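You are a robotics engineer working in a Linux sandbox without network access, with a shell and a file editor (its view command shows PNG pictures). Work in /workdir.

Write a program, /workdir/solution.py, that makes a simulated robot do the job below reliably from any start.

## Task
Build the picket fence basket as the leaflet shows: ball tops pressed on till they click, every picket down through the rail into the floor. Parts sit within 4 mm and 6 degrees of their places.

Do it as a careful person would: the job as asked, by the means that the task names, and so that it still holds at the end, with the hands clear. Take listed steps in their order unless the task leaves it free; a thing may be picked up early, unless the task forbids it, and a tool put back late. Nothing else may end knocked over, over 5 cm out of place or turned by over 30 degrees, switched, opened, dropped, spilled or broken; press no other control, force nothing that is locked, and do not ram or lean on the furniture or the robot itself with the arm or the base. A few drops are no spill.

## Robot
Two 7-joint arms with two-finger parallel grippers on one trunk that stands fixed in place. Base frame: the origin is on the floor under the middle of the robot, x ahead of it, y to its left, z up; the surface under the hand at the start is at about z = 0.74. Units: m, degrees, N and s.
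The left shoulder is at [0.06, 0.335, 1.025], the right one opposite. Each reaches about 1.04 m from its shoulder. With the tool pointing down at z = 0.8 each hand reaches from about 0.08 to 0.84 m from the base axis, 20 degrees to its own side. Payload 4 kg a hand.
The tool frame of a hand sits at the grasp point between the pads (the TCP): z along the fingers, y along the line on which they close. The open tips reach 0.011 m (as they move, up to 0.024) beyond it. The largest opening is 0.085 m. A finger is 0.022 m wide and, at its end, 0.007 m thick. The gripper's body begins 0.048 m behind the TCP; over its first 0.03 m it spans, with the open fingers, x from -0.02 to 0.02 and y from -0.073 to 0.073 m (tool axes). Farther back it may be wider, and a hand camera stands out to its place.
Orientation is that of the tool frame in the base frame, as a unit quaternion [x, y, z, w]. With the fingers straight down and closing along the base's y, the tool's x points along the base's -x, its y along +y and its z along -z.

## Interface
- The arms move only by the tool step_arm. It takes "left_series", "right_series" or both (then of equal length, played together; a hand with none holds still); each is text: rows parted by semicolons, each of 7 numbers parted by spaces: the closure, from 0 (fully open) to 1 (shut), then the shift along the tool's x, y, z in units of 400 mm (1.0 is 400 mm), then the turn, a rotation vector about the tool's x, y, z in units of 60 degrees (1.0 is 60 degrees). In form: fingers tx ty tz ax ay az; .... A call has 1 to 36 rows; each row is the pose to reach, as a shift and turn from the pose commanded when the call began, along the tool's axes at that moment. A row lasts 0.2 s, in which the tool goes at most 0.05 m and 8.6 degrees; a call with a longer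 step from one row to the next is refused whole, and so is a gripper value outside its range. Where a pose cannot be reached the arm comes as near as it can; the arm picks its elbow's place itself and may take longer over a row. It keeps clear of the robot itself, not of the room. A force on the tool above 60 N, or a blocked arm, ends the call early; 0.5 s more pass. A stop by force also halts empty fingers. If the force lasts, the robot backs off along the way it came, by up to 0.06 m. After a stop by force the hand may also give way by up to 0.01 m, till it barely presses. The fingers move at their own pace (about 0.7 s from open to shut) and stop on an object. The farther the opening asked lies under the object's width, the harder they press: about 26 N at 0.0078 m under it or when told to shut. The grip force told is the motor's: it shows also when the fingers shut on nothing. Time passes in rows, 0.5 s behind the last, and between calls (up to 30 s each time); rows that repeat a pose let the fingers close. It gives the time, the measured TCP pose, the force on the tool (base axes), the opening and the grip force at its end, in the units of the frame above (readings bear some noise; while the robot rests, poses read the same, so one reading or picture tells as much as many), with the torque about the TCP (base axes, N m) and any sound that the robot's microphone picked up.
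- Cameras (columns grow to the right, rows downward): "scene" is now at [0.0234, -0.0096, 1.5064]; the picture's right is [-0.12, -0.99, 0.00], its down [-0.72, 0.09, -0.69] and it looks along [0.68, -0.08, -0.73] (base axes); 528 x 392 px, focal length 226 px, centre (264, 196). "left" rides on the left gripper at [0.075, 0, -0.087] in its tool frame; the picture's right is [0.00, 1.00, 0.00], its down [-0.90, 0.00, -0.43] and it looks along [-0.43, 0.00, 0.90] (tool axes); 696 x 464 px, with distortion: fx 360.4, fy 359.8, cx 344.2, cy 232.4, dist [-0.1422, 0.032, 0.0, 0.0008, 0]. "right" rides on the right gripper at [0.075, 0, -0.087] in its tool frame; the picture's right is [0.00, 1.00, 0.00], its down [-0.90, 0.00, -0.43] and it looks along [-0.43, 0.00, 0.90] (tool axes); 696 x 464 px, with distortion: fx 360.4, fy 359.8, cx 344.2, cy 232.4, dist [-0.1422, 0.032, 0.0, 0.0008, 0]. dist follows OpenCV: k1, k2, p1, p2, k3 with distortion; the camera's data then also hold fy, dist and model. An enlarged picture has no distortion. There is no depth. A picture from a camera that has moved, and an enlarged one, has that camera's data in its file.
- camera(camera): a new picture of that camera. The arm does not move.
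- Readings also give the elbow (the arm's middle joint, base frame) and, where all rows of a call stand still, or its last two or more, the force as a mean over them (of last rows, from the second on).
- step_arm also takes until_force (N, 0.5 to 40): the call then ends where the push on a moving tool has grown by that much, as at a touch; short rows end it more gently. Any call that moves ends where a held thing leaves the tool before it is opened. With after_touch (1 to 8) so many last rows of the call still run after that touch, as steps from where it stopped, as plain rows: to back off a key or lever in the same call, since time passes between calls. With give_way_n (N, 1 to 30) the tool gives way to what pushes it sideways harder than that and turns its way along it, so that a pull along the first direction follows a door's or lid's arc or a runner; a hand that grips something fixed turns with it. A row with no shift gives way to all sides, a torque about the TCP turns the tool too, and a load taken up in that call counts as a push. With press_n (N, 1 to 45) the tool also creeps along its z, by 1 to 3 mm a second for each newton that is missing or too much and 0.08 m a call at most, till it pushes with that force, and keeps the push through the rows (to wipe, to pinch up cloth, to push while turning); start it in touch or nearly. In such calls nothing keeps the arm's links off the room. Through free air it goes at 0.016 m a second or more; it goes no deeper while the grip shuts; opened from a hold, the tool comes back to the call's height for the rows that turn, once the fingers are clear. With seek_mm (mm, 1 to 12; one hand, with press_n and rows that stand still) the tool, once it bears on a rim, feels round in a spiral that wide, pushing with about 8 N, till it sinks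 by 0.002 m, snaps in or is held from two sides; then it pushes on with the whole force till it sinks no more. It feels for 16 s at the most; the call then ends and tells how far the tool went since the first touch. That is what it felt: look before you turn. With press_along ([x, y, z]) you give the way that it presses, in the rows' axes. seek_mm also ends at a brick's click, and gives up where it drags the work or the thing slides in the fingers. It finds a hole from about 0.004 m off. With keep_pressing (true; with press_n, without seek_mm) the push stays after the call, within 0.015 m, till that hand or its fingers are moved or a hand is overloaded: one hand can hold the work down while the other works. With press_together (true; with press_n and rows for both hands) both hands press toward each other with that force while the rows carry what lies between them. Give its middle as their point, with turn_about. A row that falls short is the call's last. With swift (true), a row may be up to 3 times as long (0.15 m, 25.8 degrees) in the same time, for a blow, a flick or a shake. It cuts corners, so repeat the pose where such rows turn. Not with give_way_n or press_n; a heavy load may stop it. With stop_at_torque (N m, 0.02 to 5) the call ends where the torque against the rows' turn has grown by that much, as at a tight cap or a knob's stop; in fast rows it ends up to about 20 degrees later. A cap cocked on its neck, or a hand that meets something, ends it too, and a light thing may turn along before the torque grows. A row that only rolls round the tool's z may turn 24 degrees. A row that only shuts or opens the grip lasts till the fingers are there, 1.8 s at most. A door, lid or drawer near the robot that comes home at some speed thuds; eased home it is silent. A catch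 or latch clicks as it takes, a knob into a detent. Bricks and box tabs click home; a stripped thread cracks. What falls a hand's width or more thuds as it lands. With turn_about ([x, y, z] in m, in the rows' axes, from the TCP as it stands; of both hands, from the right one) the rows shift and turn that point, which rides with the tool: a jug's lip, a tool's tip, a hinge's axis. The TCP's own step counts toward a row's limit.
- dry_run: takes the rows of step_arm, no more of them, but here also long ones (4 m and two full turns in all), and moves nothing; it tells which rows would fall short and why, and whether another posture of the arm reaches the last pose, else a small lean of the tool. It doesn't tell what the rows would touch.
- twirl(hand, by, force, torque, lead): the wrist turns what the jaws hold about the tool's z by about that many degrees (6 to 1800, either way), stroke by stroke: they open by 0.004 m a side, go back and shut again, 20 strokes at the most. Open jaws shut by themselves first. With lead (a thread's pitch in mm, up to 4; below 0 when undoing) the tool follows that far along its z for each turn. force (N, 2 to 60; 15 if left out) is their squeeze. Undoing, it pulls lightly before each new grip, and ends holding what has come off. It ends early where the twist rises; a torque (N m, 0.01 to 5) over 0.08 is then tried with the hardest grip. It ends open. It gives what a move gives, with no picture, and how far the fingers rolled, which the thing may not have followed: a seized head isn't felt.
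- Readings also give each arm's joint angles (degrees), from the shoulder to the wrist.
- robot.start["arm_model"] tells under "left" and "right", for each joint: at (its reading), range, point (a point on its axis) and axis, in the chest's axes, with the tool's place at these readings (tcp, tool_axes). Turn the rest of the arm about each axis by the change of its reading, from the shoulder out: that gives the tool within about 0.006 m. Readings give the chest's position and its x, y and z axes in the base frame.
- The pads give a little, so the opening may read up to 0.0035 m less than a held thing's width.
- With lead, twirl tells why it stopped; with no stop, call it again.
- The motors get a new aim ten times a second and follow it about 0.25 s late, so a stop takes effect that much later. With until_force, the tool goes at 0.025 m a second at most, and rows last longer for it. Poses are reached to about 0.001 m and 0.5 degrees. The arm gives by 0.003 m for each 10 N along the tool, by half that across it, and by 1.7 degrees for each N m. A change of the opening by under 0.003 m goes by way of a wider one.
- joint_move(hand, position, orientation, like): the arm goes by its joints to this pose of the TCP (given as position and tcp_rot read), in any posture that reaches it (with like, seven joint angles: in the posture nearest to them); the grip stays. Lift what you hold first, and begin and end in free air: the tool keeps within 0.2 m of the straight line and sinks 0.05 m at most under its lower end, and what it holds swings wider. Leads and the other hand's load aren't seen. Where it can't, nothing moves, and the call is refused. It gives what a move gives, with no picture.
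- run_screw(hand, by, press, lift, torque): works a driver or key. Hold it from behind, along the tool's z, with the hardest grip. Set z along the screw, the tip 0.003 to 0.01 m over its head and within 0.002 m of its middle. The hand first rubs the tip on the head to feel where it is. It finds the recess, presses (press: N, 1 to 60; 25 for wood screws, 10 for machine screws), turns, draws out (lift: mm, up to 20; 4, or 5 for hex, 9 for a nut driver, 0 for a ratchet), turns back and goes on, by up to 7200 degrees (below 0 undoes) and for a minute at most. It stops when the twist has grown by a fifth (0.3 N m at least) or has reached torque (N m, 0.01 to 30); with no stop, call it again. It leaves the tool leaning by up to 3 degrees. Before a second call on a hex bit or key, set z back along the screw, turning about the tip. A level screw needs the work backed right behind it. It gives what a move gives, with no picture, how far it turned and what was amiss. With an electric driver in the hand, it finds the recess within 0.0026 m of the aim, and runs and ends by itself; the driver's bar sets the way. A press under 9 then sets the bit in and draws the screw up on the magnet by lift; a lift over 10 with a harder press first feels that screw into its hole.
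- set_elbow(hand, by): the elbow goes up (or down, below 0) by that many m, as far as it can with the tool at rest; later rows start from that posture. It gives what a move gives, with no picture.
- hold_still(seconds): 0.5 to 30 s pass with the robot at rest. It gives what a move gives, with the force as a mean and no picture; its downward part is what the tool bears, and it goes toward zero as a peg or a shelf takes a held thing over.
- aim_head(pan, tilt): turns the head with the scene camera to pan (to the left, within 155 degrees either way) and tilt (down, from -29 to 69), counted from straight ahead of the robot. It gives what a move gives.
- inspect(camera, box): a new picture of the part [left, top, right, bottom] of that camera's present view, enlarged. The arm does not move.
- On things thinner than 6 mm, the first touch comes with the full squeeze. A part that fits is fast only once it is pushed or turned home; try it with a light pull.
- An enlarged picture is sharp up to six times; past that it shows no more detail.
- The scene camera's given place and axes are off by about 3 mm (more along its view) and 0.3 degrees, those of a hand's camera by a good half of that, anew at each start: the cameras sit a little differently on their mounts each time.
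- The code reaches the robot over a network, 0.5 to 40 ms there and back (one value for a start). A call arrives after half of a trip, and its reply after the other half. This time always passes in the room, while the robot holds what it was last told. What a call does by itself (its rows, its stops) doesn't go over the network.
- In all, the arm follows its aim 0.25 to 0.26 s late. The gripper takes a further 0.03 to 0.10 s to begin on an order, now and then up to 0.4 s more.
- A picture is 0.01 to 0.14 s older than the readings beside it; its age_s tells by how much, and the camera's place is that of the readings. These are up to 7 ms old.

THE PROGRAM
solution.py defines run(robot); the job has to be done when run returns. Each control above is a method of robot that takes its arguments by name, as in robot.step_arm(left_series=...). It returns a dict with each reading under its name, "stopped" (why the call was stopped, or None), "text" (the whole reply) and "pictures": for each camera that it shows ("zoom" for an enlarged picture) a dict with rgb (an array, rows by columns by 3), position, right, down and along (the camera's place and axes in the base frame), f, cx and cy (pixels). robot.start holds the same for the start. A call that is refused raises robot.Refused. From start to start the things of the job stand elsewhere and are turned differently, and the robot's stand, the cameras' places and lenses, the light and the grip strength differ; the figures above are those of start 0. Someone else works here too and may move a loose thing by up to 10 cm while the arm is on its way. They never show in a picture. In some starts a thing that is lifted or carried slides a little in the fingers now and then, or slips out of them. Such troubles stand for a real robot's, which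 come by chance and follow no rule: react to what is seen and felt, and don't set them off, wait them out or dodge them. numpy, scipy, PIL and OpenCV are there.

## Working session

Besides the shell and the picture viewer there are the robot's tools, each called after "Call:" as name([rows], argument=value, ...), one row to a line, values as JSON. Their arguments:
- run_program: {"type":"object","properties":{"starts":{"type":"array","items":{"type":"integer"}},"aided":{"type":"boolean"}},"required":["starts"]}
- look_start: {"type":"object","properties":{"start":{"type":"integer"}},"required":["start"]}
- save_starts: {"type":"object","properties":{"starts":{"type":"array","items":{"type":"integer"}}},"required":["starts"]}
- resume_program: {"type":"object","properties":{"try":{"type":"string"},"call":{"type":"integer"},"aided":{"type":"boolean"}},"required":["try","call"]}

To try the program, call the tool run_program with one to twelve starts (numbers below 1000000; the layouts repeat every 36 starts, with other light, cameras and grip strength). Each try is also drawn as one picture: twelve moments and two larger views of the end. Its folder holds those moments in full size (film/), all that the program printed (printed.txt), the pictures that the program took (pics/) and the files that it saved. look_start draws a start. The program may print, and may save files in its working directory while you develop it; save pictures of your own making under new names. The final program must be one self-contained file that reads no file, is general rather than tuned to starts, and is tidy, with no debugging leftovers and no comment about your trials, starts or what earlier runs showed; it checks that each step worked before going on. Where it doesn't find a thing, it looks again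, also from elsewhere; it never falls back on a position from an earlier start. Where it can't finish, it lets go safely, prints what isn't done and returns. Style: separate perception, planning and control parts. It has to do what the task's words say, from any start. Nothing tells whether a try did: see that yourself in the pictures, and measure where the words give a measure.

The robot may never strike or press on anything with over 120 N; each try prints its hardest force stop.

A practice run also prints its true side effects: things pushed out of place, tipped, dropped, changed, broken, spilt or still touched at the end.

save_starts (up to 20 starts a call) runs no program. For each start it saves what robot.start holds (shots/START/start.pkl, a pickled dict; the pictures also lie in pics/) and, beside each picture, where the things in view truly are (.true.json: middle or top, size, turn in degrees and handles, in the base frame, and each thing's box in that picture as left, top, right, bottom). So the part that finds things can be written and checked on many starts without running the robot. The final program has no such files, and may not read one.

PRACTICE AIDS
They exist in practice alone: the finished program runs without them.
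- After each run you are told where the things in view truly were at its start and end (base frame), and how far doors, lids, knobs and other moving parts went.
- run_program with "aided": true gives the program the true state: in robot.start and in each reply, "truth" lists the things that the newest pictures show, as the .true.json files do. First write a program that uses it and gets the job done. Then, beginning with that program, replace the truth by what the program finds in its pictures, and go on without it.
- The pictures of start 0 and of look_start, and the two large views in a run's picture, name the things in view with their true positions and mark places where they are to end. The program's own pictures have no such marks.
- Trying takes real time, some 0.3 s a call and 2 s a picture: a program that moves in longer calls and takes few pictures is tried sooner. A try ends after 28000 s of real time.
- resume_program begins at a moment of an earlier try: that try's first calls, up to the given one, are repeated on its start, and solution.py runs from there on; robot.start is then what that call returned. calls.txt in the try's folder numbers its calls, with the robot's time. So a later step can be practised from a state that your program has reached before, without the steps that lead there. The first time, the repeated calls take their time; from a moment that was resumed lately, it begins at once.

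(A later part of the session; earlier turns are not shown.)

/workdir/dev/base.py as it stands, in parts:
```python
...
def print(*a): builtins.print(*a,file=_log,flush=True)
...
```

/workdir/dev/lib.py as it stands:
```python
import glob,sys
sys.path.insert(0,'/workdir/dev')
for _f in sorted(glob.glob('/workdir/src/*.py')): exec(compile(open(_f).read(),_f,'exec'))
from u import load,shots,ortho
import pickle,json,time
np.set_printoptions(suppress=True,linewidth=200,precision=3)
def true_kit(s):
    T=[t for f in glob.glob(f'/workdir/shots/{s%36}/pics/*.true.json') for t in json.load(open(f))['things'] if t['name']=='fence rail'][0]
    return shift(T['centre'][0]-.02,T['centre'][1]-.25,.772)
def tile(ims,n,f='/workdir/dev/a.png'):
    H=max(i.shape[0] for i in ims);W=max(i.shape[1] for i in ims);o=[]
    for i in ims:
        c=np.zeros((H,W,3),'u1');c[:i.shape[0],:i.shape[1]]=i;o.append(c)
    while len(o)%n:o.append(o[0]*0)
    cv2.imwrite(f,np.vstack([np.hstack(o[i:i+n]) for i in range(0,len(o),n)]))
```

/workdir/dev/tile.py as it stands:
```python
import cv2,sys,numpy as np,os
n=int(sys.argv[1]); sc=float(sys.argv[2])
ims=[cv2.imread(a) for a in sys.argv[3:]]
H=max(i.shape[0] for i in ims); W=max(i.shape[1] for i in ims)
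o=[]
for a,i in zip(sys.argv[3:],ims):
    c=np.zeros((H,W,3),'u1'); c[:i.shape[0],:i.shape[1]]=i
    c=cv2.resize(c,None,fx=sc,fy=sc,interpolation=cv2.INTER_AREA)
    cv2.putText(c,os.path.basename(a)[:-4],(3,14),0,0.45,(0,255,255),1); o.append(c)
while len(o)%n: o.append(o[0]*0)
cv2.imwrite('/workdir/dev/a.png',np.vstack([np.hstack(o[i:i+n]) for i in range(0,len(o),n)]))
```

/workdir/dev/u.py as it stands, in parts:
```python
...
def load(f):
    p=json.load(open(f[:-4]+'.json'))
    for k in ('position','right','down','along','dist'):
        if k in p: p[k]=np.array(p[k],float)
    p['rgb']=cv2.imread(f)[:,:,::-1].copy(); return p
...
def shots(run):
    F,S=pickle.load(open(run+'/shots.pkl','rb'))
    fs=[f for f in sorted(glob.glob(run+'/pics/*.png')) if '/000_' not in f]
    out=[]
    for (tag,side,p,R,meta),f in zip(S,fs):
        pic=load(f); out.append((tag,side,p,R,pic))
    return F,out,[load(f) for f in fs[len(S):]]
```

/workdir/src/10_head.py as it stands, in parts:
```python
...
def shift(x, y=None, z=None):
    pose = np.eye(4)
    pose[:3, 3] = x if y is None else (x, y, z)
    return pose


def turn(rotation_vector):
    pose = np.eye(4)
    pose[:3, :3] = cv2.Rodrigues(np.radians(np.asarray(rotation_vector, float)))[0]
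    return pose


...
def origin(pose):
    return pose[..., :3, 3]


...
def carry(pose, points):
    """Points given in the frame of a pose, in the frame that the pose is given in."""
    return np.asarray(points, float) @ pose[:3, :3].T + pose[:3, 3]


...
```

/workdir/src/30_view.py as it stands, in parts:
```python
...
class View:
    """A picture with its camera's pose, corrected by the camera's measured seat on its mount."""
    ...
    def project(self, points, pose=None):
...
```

View /workdir/dev/a.png

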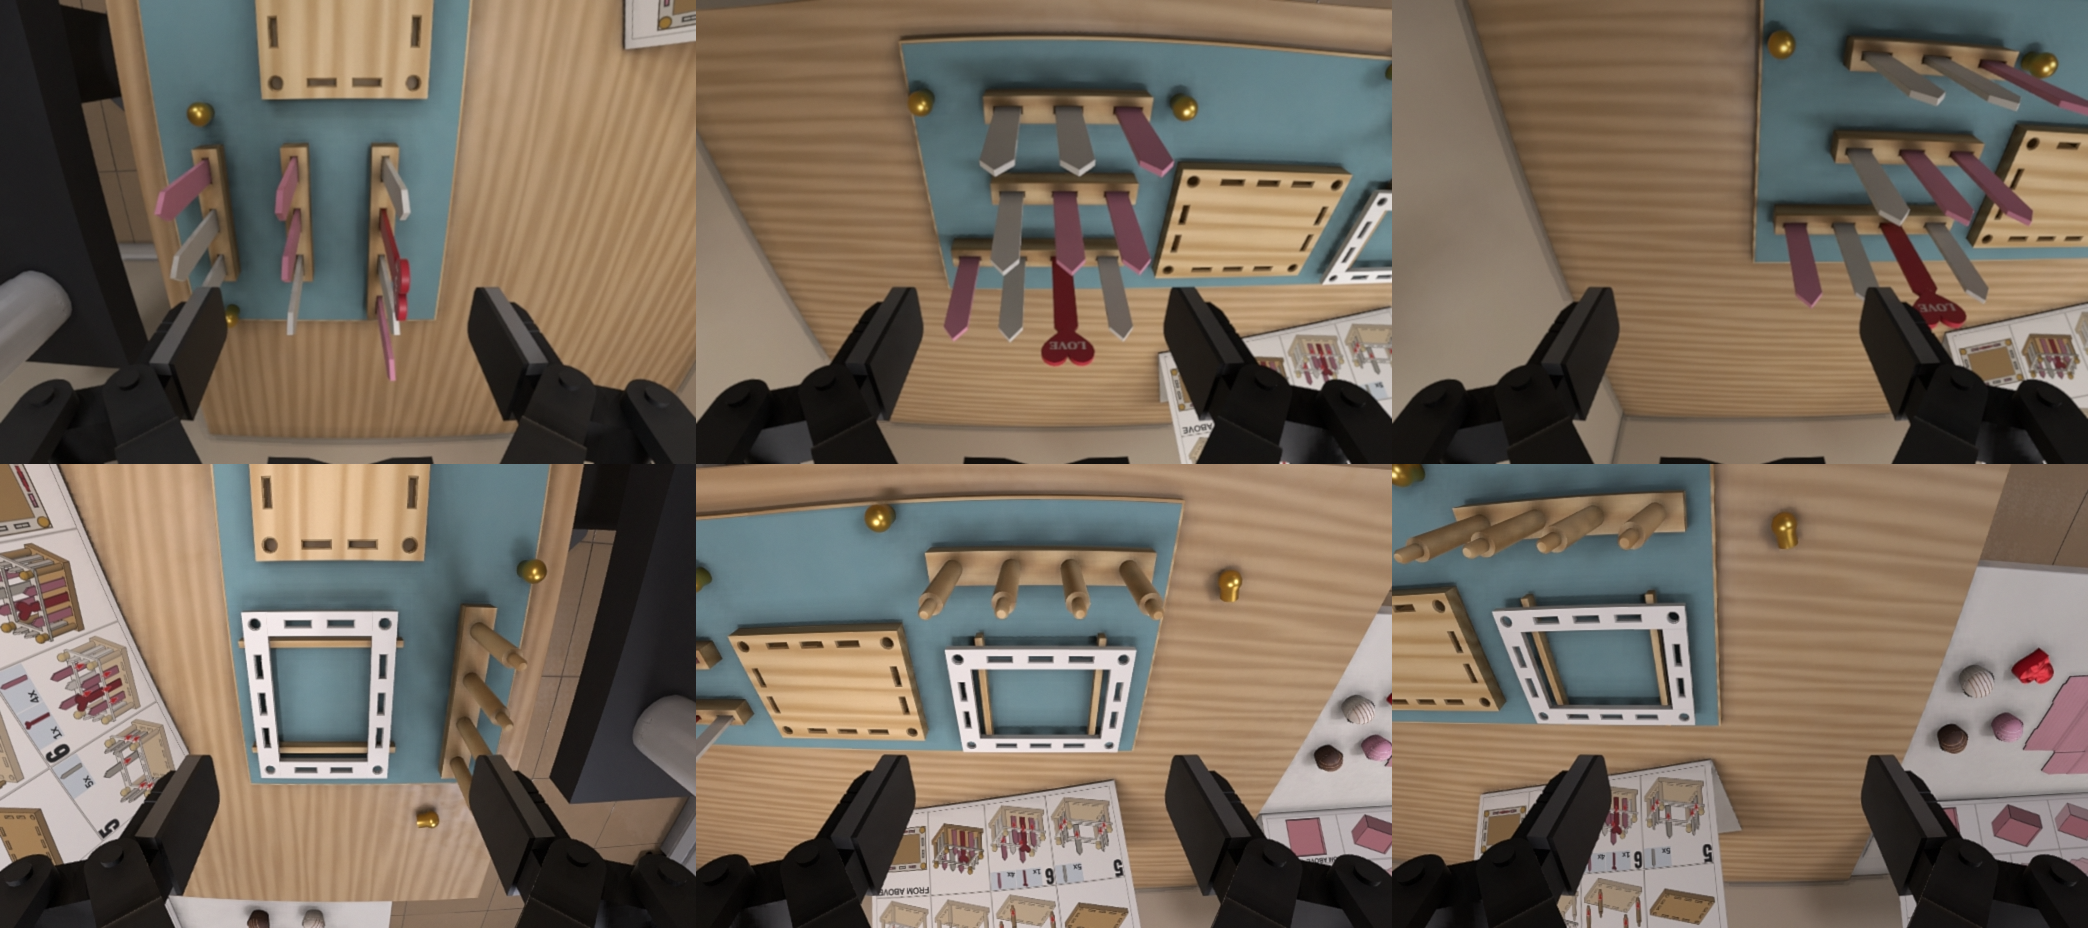

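```bash
cd /workdir && python - <<'E'
exec(open('dev/lib.py').read())
print([(s,tuple(np.round(origin(true_kit(s))[:2],2).tolist())) for s in range(36)])
ims=[]
for s,k in ((7,9),(8,4),(29,10),(30,3),(31,5),(12,4)):
    F,S,rest=shots(f'runs/009_start{s}')
    v=View(S[k][4]); L=cv2.GaussianBlur(v.log,(0,0),1)
    g=(L[...,1]-L[...,2])-0.7*np.abs(L[...,0]-L[...,1]-.15)
    ims+= [cv2.resize(v.rgb[:,:,::-1].astype('u1'),None,fx=.7,fy=.7), cv2.resize(cv2.applyColorMap(np.clip(g*200,0,255).astype('u1'),cv2.COLORMAP_JET),None,fx=.7,fy=.7)]
tile(ims,4)
E
```

```text
[(0, (0.6, -0.02)), (1, (0.55, 0.08)), (2, (0.5, 0.03)), (3, (0.55, 0.03)), (4, (0.45, -0.02)), (5, (0.6, 0.03)), (6, (0.55, -0.02)), (7, (0.5, 0.03)), (8, (0.45, 0.03)), (9, (0.6, 0.08)), (10, (0.55, 0.08)), (11, (0.5, -0.02)), (12, (0.55, 0.08)), (13, (0.5, 0.03)), (14, (0.5, -0.02)), (15, (0.5, -0.07)), (16, (0.5, 0.03)), (17, (0.5, 0.03)), (18, (0.45, 0.03)), (19, (0.45, -0.02)), (20, (0.55, 0.13)), (21, (0.5, 0.03)), (22, (0.45, 0.08)), (23, (0.45, 0.08)), (24, (0.45, -0.02)), (25, (0.5, 0.03)), (26, (0.55, -0.07)), (27, (0.45, 0.13)), (28, (0.5, 0.08)), (29, (0.5, 0.03)), (30, (0.6, 0.08)), (31, (0.55, -0.07)), (32, (0.6, 0.08)), (33, (0.5, 0.03)), (34, (0.45, 0.03)), (35, (0.5, 0.08))]
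```

View /workdir/dev/a.png

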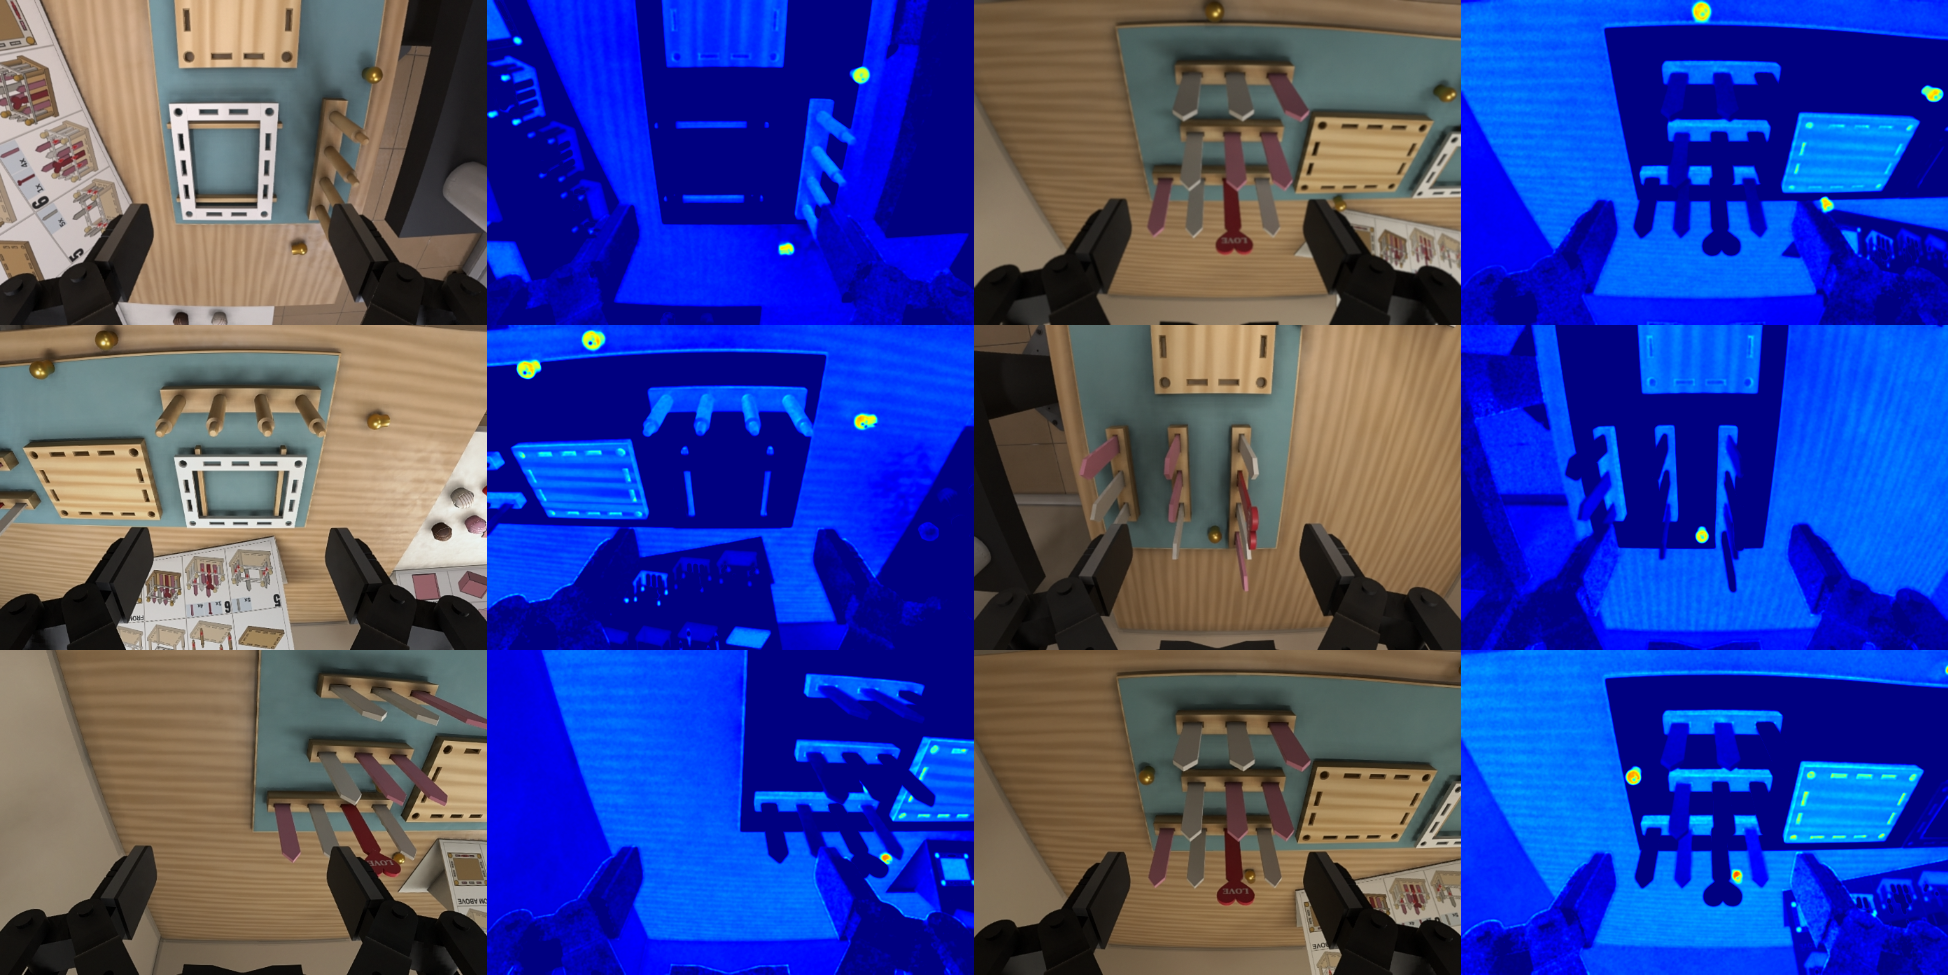

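```bash
cd /workdir && python - <<'E'
exec(open('dev/lib.py').read())
ims=[]
for s in (1,4,7,8,12,15,20,29,30,31):
    F,S,rest=shots(f'runs/009_start{s}')
    ims.append(cv2.resize(rest[0]['rgb'][40:260,110:420,::-1],None,fx=1.6,fy=1.6,interpolation=cv2.INTER_CUBIC))
F,S,rest=shots(f'runs/009_start8')
ims+=[cv2.resize(S[k][4]['rgb'][:,:,::-1],None,fx=.71,fy=.71) for k in (0,6)]
tile(ims,4)
E
```

```text
(no output)
```

View /workdir/dev/a.png

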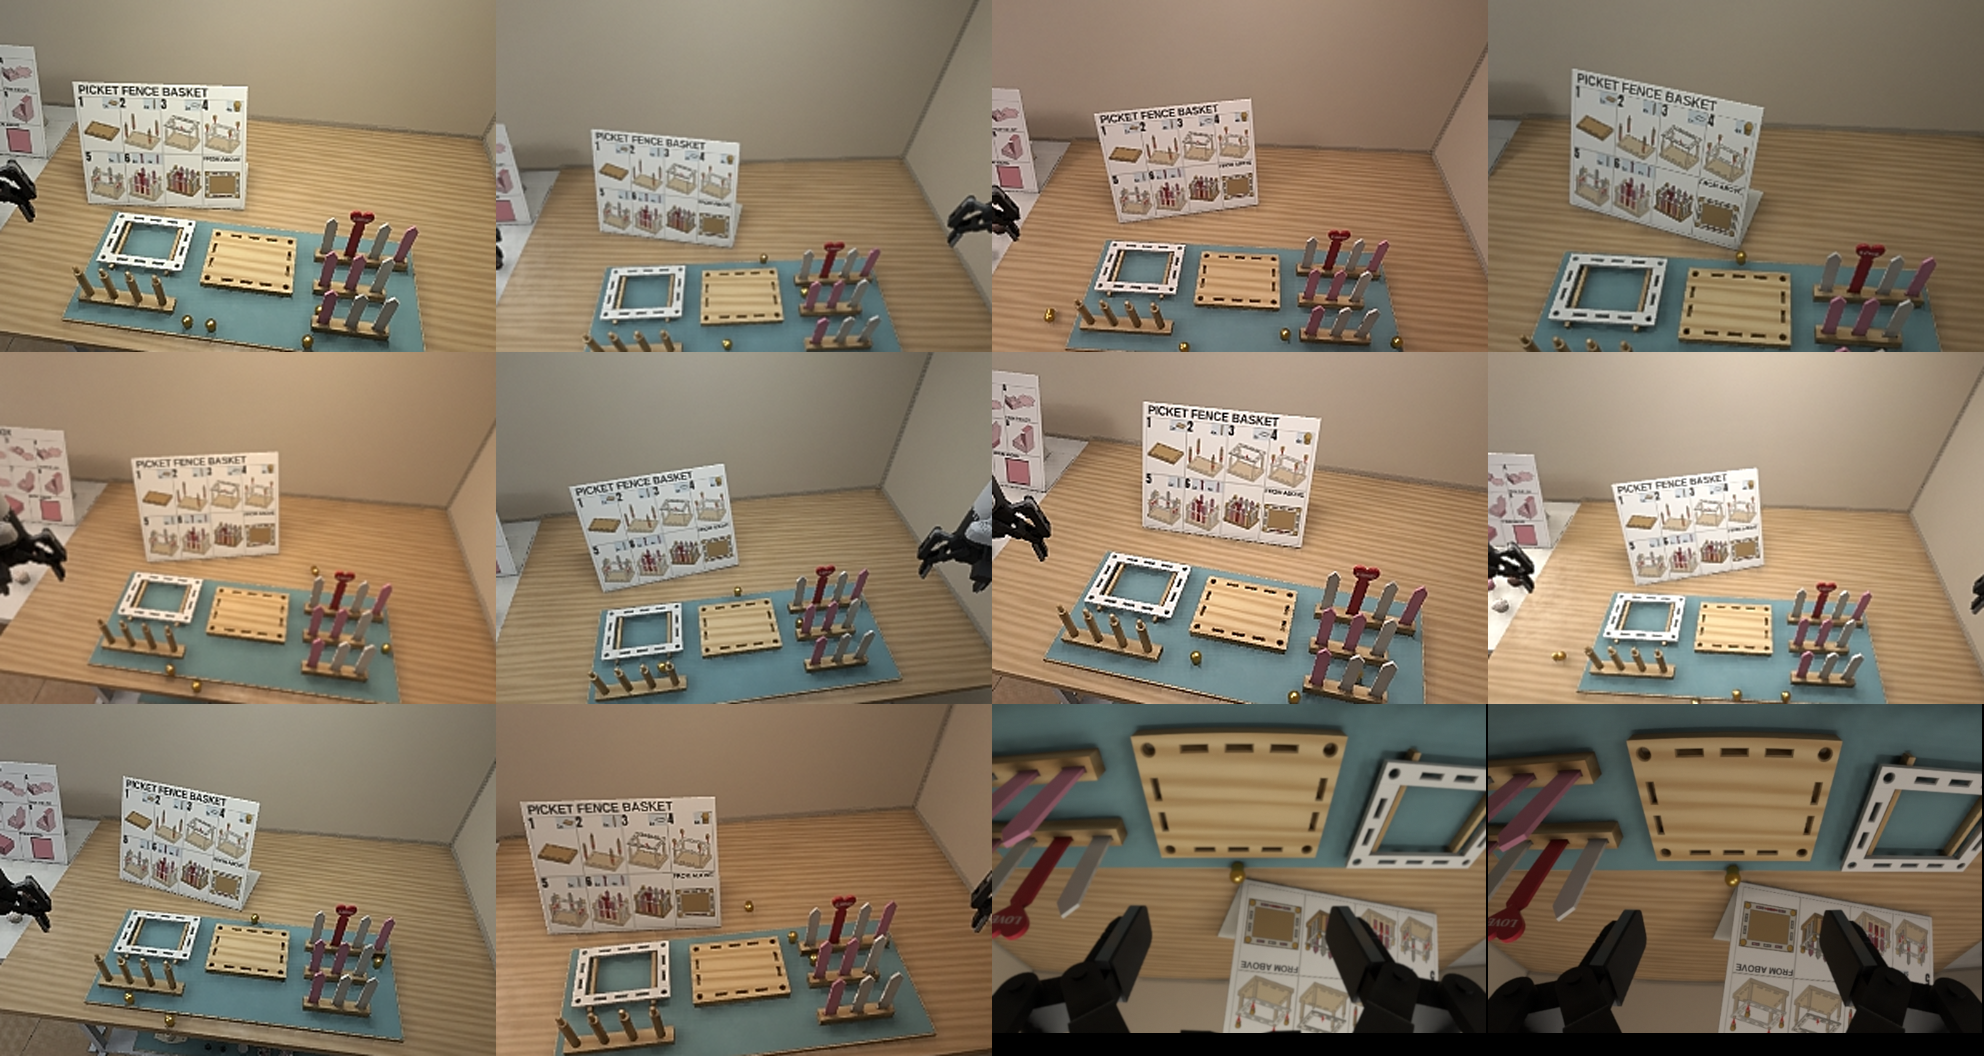

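```bash
cd /workdir && python - <<'E'
exec(open('dev/lib.py').read())
D={1:((0,0),[(72,81),(247,86),(245,208),(85,205)]),8:((1488,0),[(1571,68),(1764,107),(1737,248),(1569,204)]),15:((496,352),[(569,486),(724,463),(738,564),(602,591)]),20:((992,352),[(1144,401),(1321,418),(1302,547),(1143,528)])}
for s,(o,c) in D.items():
    F,S,rest=shots(f'runs/009_start{s}'); v=View(rest[0]); px=(np.array(c)-o+.5)/1.6-.5+(110,40)
    def f(q):
        x,y,yaw,w,d,h=q
        P=carry(shift(x,y,.74)@turn(yaw*EZ),[(d,w,h),(d,-w,h),(0,-w,0),(0,w,0)])
        return (v.project(P)-px).ravel()
    r=least_squares(f,[.8,.2,0,.15,.05,.2]); print(s,r.x,r.x[:2]-F[:2],np.abs(r.fun).max(),v.focal,v.size)
import collections
print(sorted(round(pickle.load(open(f'shots/{s}/start.pkl','rb'))['pictures']['scene']['f']) for s in range(36)))
print(sorted(round(pickle.load(open(f'shots/{s}/start.pkl','rb'))['pictures']['left']['f']) for s in range(36)))
for s in range(36):
    st=pickle.load(open(f'shots/{s}/start.pkl','rb'))
    print(s,st['chest position'],np.round(st['left_position'],2),np.round(st['left_joint angles']).astype(int),np.round(st['right_position'],2),np.round(st['right_joint angles']).astype(int))
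E
```

```text
1 [0.719 0.335 6.302 0.216 0.172 0.253] [0.169 0.255] 0.5281569097958112 [245. 245.] [528 392]
8 [  0.667   0.242 -15.049   0.213   0.152   0.262] [0.217 0.212] 0.4134887376085885 [273.8 273.8] [528 392]
15 [0.726 0.105 7.25  0.21  0.152 0.257] [0.226 0.175] 0.20981080305983824 [206.1 206.1] [528 392]
20 [0.785 0.245 3.307 0.208 0.155 0.259] [0.235 0.115] 0.31275692796867816 [264.9 264.9] [528 392]
[198, 199, 202, 203, 204, 206, 209, 214, 218, 219, 220, 221, 224, 226, 231, 234, 237, 240, 241, 244, 245, 245, 249, 252, 252, 252, 255, 256, 264, 264, 264, 265, 274, 274, 274, 274]
[360, 360, 360, 360, 360, 360, 360, 360, 360, 360, 360, 360, 360, 360, 360, 360, 360, 360, 360, 360, 360, 360, 360, 360, 360, 360, 360, 360, 360, 360, 360, 360, 360, 360, 360, 360]
0 [0.0, -0.0002, 1.0248] [0.44 0.14 1.09] [  5  17 -29  80   8  84 146] [ 0.47 -0.27  1.06] [-37  34 -78  85  33  88 140]
1 [0.0002, -0.0, 1.0248] [0.5  0.22 1.04] [-12  25 -39  82  16  79 152] [ 0.45 -0.1   1.07] [ 16  22 -23  77   8  83 142]
2 [0.0, -0.0, 1.0247] [0.44 0.12 1.05] [  3  22 -38  84  14  79 139] [ 0.47 -0.27  1.07] [-38  32 -78  83  31  89 142]
3 [0.0, 0.0001, 1.0247] [0.5  0.21 1.01] [-16  31 -53  84  25  77 142] [ 0.51 -0.2   1.01] [-14  31 -51  82  24  78 142]
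4 [-0.0001, -0.0001, 1.0247] [0.51 0.18 1.03] [ -2  28 -34  79  15  78 149] [ 0.49 -0.24  1.05] [-26  29 -60  83  25  83 145]
5 [0.0, 0.0001, 1.0248] [0.41 0.21 1.09] [-37  27 -85  88  27  89 132] [ 0.5  -0.2   1.02] [-16  31 -53  82  25  79 142]
6 [-0.0001, -0.0001, 1.0249] [0.44 0.13 1.08] [  7  18 -29  80   9  84 144] [ 0.48 -0.25  1.07] [-31  30 -68  82  27  86 144]
7 [-0.0, -0.0, 1.0248] [0.55 0.31 0.99] [-24  34 -47  80  25  76 157] [ 0.51 -0.18  1.  ] [ -9  33 -47  81  24  76 141]
8 [-0.0, -0.0001, 1.0249] [0.47 0.26 1.08] [-31  25 -61  82  22  86 150] [ 0.44 -0.14  1.05] [ -3  20 -42  85  14  79 140]
9 [-0.0, -0.0, 1.0248] [0.47 0.42 1.01] [  28   23   56   95  -20   73 -147] [ 0.37 -0.04  1.1 ] [ 43  16   1  79   0  86 138]
10 [0.0, 0.0, 1.0249] [0.49 0.23 1.  ] [-10  24 -33  89  14  70 154] [ 0.45 -0.1   1.07] [ 16  22 -23  77   8  83 142]
11 [-0.0001, -0.0, 1.0248] [0.54 0.32 1.  ] [-31  36 -57  81  30  79 153] [ 0.44 -0.12  1.1 ] [  6  20 -33  76  10  87 142]
12 [0.0, -0.0001, 1.0247] [0.46 0.29 1.05] [132 -46  80  93  45  95 128] [ 0.44 -0.13  1.09] [  5  19 -33  78  10  86 143]
13 [0.0, 0.0, 1.0249] [0.49 0.24 1.03] [-10  22 -33  86  12  75 156] [ 0.48 -0.25  1.03] [-31  33 -69  87  31  81 140]
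14 [0.0001, -0.0001, 1.0249] [0.51 0.18 1.04] [ -1  27 -32  76  14  80 149] [ 0.42 -0.19  1.08] [-22  18 -59  88  16  82 142]
15 [-0.0001, -0.0001, 1.0248] [0.53 0.11 1.01] [  7  34 -33  70  18  80 142] [ 0.48 -0.25  1.01] [-31  34 -69  89  32  79 139]
16 [0.0, 0.0, 1.0248] [0.46 0.3  1.06] [-42  27 -72  88  26  84 149] [ 0.43 -0.15  1.09] [ -6  19 -44  81  13  85 142]
17 [0.0, 0.0001, 1.0247] [0.43 0.16 1.1 ] [  5  15 -26  80   7  86 149] [ 0.51 -0.18  1.02] [-12  32 -50  80  24  79 142]
18 [0.0001, -0.0001, 1.0249] [0.48 0.25 1.01] [ -9  21 -27  90  10  72 160] [ 0.48 -0.26  1.02] [-33  33 -70  88  31  80 140]
19 [-0.0, -0.0001, 1.0249] [0.51 0.18 1.05] [-15  36 -63  75  31  87 136] [ 0.47 -0.27  1.01] [-39  40 -82  93  40  83 133]
20 [0.0, 0.0001, 1.0248] [0.46 0.3  1.06] [-30  18 -47  89  14  79 162] [ 0.38 -0.03  1.02] [ 42  19  -3  88   1  74 135]
21 [-0.0001, 0.0002, 1.0248] [0.42 0.18 1.1 ] [ -6  14 -37  84   9  85 149] [ 0.44 -0.14  1.08] [ -1  20 -40  81  13  84 141]
22 [-0.0, -0.0001, 1.0248] [0.41 0.2  1.08] [-10  12 -38  88   8  82 152] [ 0.53 -0.13  1.03] [  3  33 -37  71  19  82 142]
23 [0.0001, 0.0, 1.0249] [0.51 0.37 1.05] [  29   24   52   83  -19   82 -156] [ 0.38 -0.03  1.05] [ 42  18  -3  84   1  78 135]
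24 [-0.0, 0.0001, 1.0247] [0.46 0.06 1.  ] [ 22  28 -20  82  10  72 137] [ 0.43 -0.33  1.09] [121 -35  81  91  35  94 141]
25 [0.0, -0.0001, 1.0249] [0.53 0.23 1.01] [-15  31 -43  81  21  76 150] [ 0.43 -0.15  1.05] [ -4  19 -41  87  13  78 142]
26 [-0.0002, -0.0, 1.0247] [0.44 0.12 1.05] [  7  21 -32  82  11  80 141] [ 0.53 -0.34  1.  ] [-38  39 -67  83  36  81 150]
27 [-0.0, -0.0001, 1.0249] [0.51 0.37 1.03] [  18   22   33   85  -12   76 -164] [ 0.45 -0.09  1.06] [ 16  23 -25  77  10  82 140]
28 [0.0001, -0.0001, 1.0248] [0.47 0.27 1.04] [-22  21 -44  88  15  77 157] [ 0.44 -0.14  1.06] [ -3  20 -42  85  13  80 141]
29 [-0.0, -0.0, 1.0249] [0.44 0.14 1.06] [  9  18 -25  85   7  79 146] [ 0.42 -0.19  1.07] [-16  16 -49  90  12  80 146]
30 [-0.0, -0.0002, 1.0248] [0.48 0.26 1.07] [ -7  18 -24  82   7  82 163] [ 0.53 -0.12  1.02] [  7  32 -30  72  16  80 144]
31 [-0.0001, 0.0001, 1.0247] [0.45 0.11 1.08] [ 12  20 -26  77   9  85 142] [ 0.45 -0.31  1.07] [-47  34 -86  88  34  90 141]
32 [-0.0, 0.0001, 1.0249] [0.49 0.33 1.07] [-43  35 -78  81  34  90 148] [ 0.53 -0.11  1.01] [  6  34 -34  72  18  79 141]
33 [-0.0, 0.0001, 1.0248] [0.41 0.2  1.1 ] [-32  26 -82  85  26  91 132] [ 0.49 -0.23  1.06] [-26  32 -68  80  30  87 141]
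34 [-0.0, -0.0, 1.0249] [0.48 0.25 1.05] [141 -46  84  87  46  97 126] [ 0.51 -0.2   1.04] [-14  30 -50  79  22  81 144]
35 [-0.0, 0.0001, 1.0249] [0.51 0.49 1.04] [  14   30   57   80  -25   83 -137] [ 0.45 -0.07  1.05] [ 21  24 -19  76   8  81 140]
```

```bash
cd /workdir && python dev/tile.py 4 0.7 runs/008_start2/pics/{010_zoom,011_left,012_zoom,058_zoom,067_zoom,068_left,076_left,077_zoom,078_zoom,086_left,087_zoom,106_zoom,107_right,108_zoom,115_zoom,073_zoom}.png
```

```text
(no output)
```

View /workdir/dev/a.png

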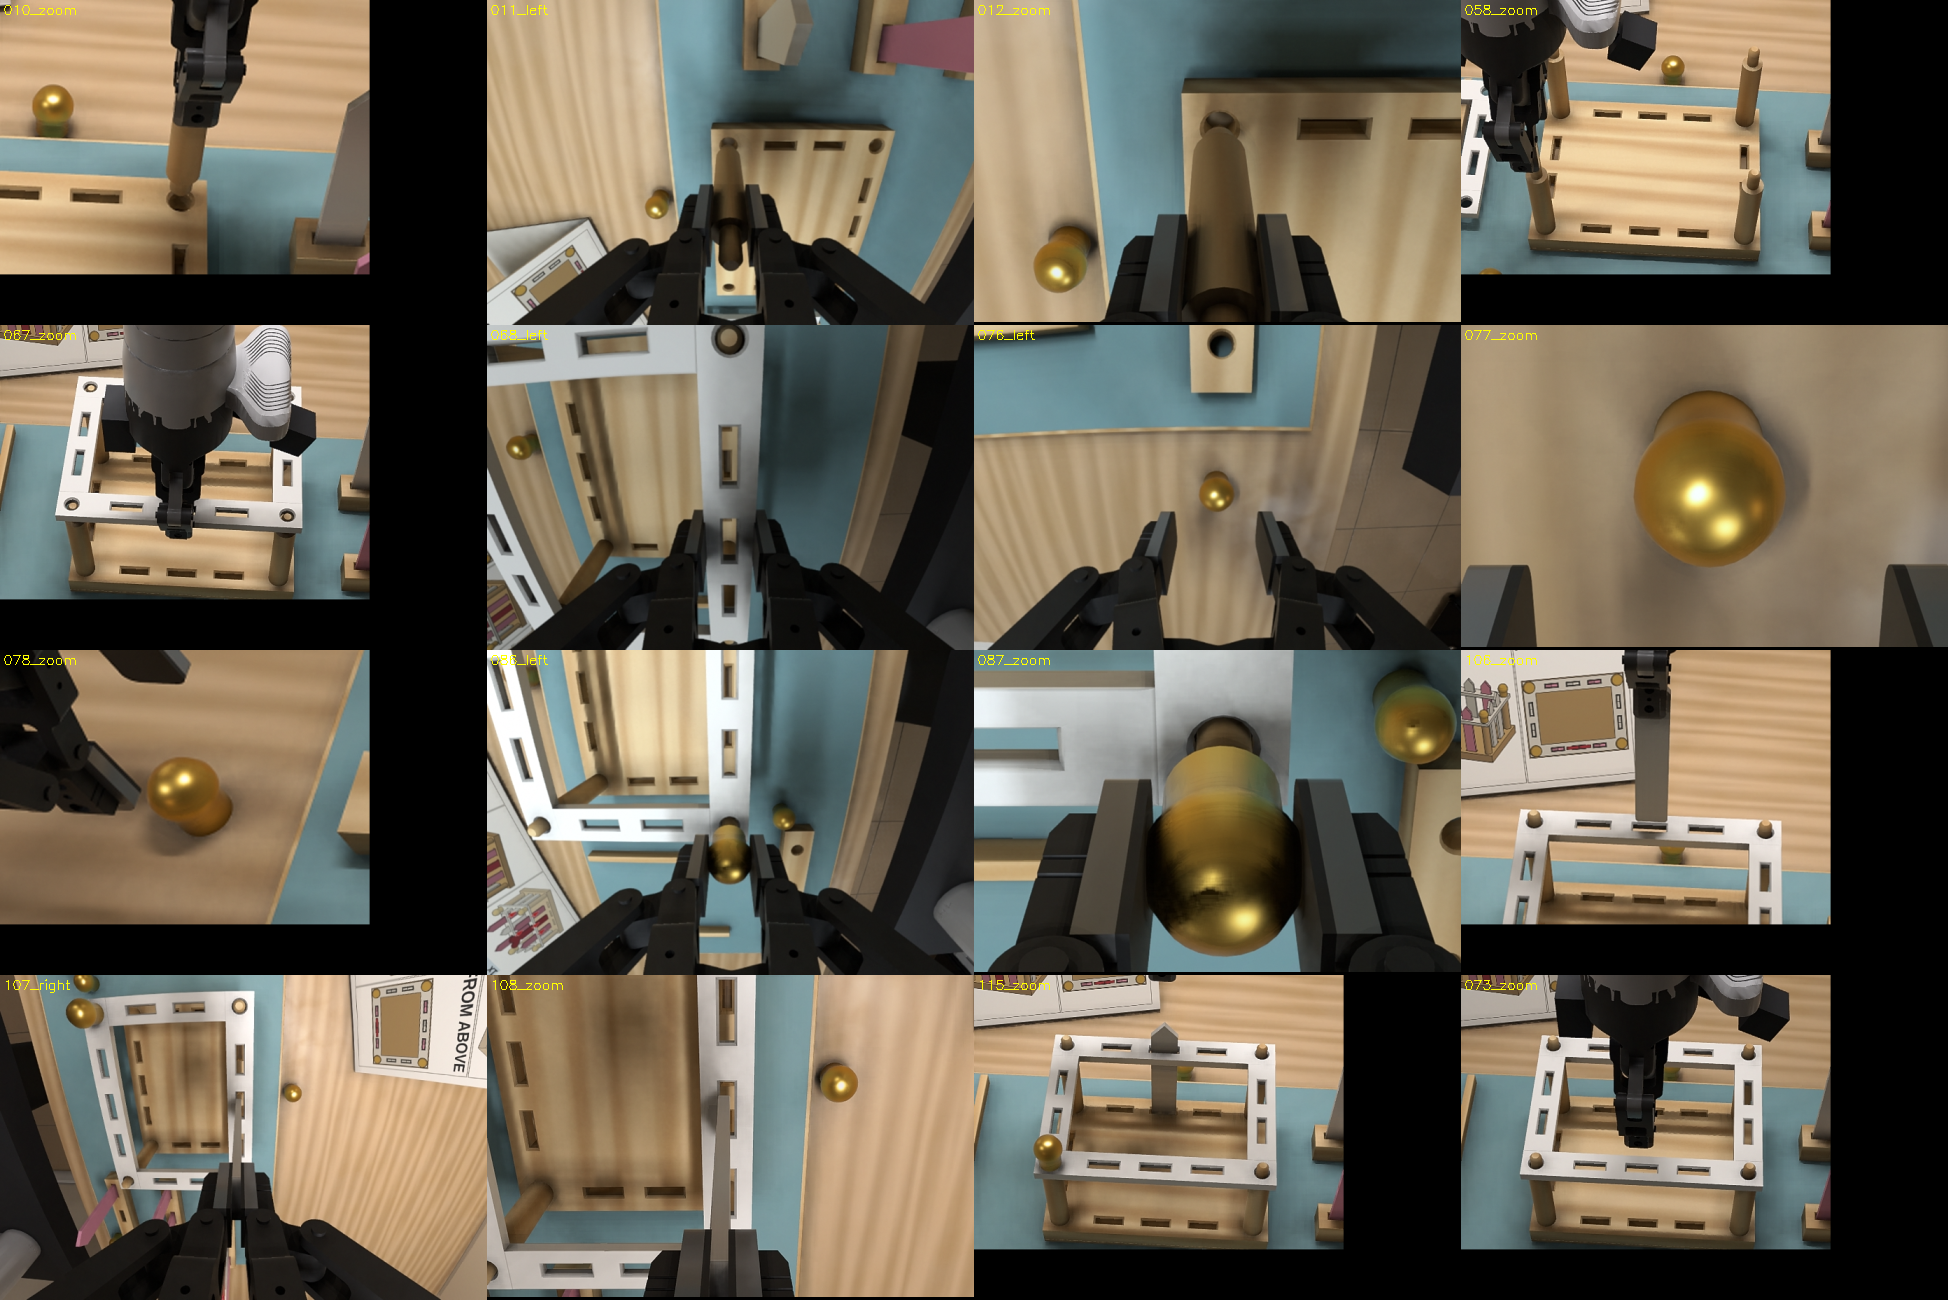

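```bash
cd /workdir && ls runs/00[3-7]*/pics | grep -v json | head -60; python dev/tile.py 4 0.7 $(ls runs/00[5-7]_start0/pics/*.png | grep -v 000_ | head -16)
```

```text
runs/003_start9/pics:
000_left.png
000_right.png
000_scene.png
001_zoom.png
002_zoom.png
003_zoom.png
004_zoom.png
005_zoom.png
006_zoom.png

runs/004_start0/pics:
000_left.png
000_right.png
000_scene.png
003_left.png
004_zoom.png
006_left.png
009_left.png
010_zoom.png
014_right.png

runs/005_start0/pics:
000_left.png
000_right.png
000_scene.png
002_left.png
005_left.png
007_left.png
008_zoom.png
011_left.png
012_zoom.png
018_left.png
019_zoom.png
022_left.png
023_zoom.png
025_left.png
026_zoom.png
028_left.png
029_zoom.png
032_left.png
033_zoom.png

runs/006_start0/pics:
000_left.png
000_right.png
000_scene.png
014_zoom.png
015_left.png
016_zoom.png

runs/007_start0/pics:
000_left.png
000_right.png
000_scene.png
```

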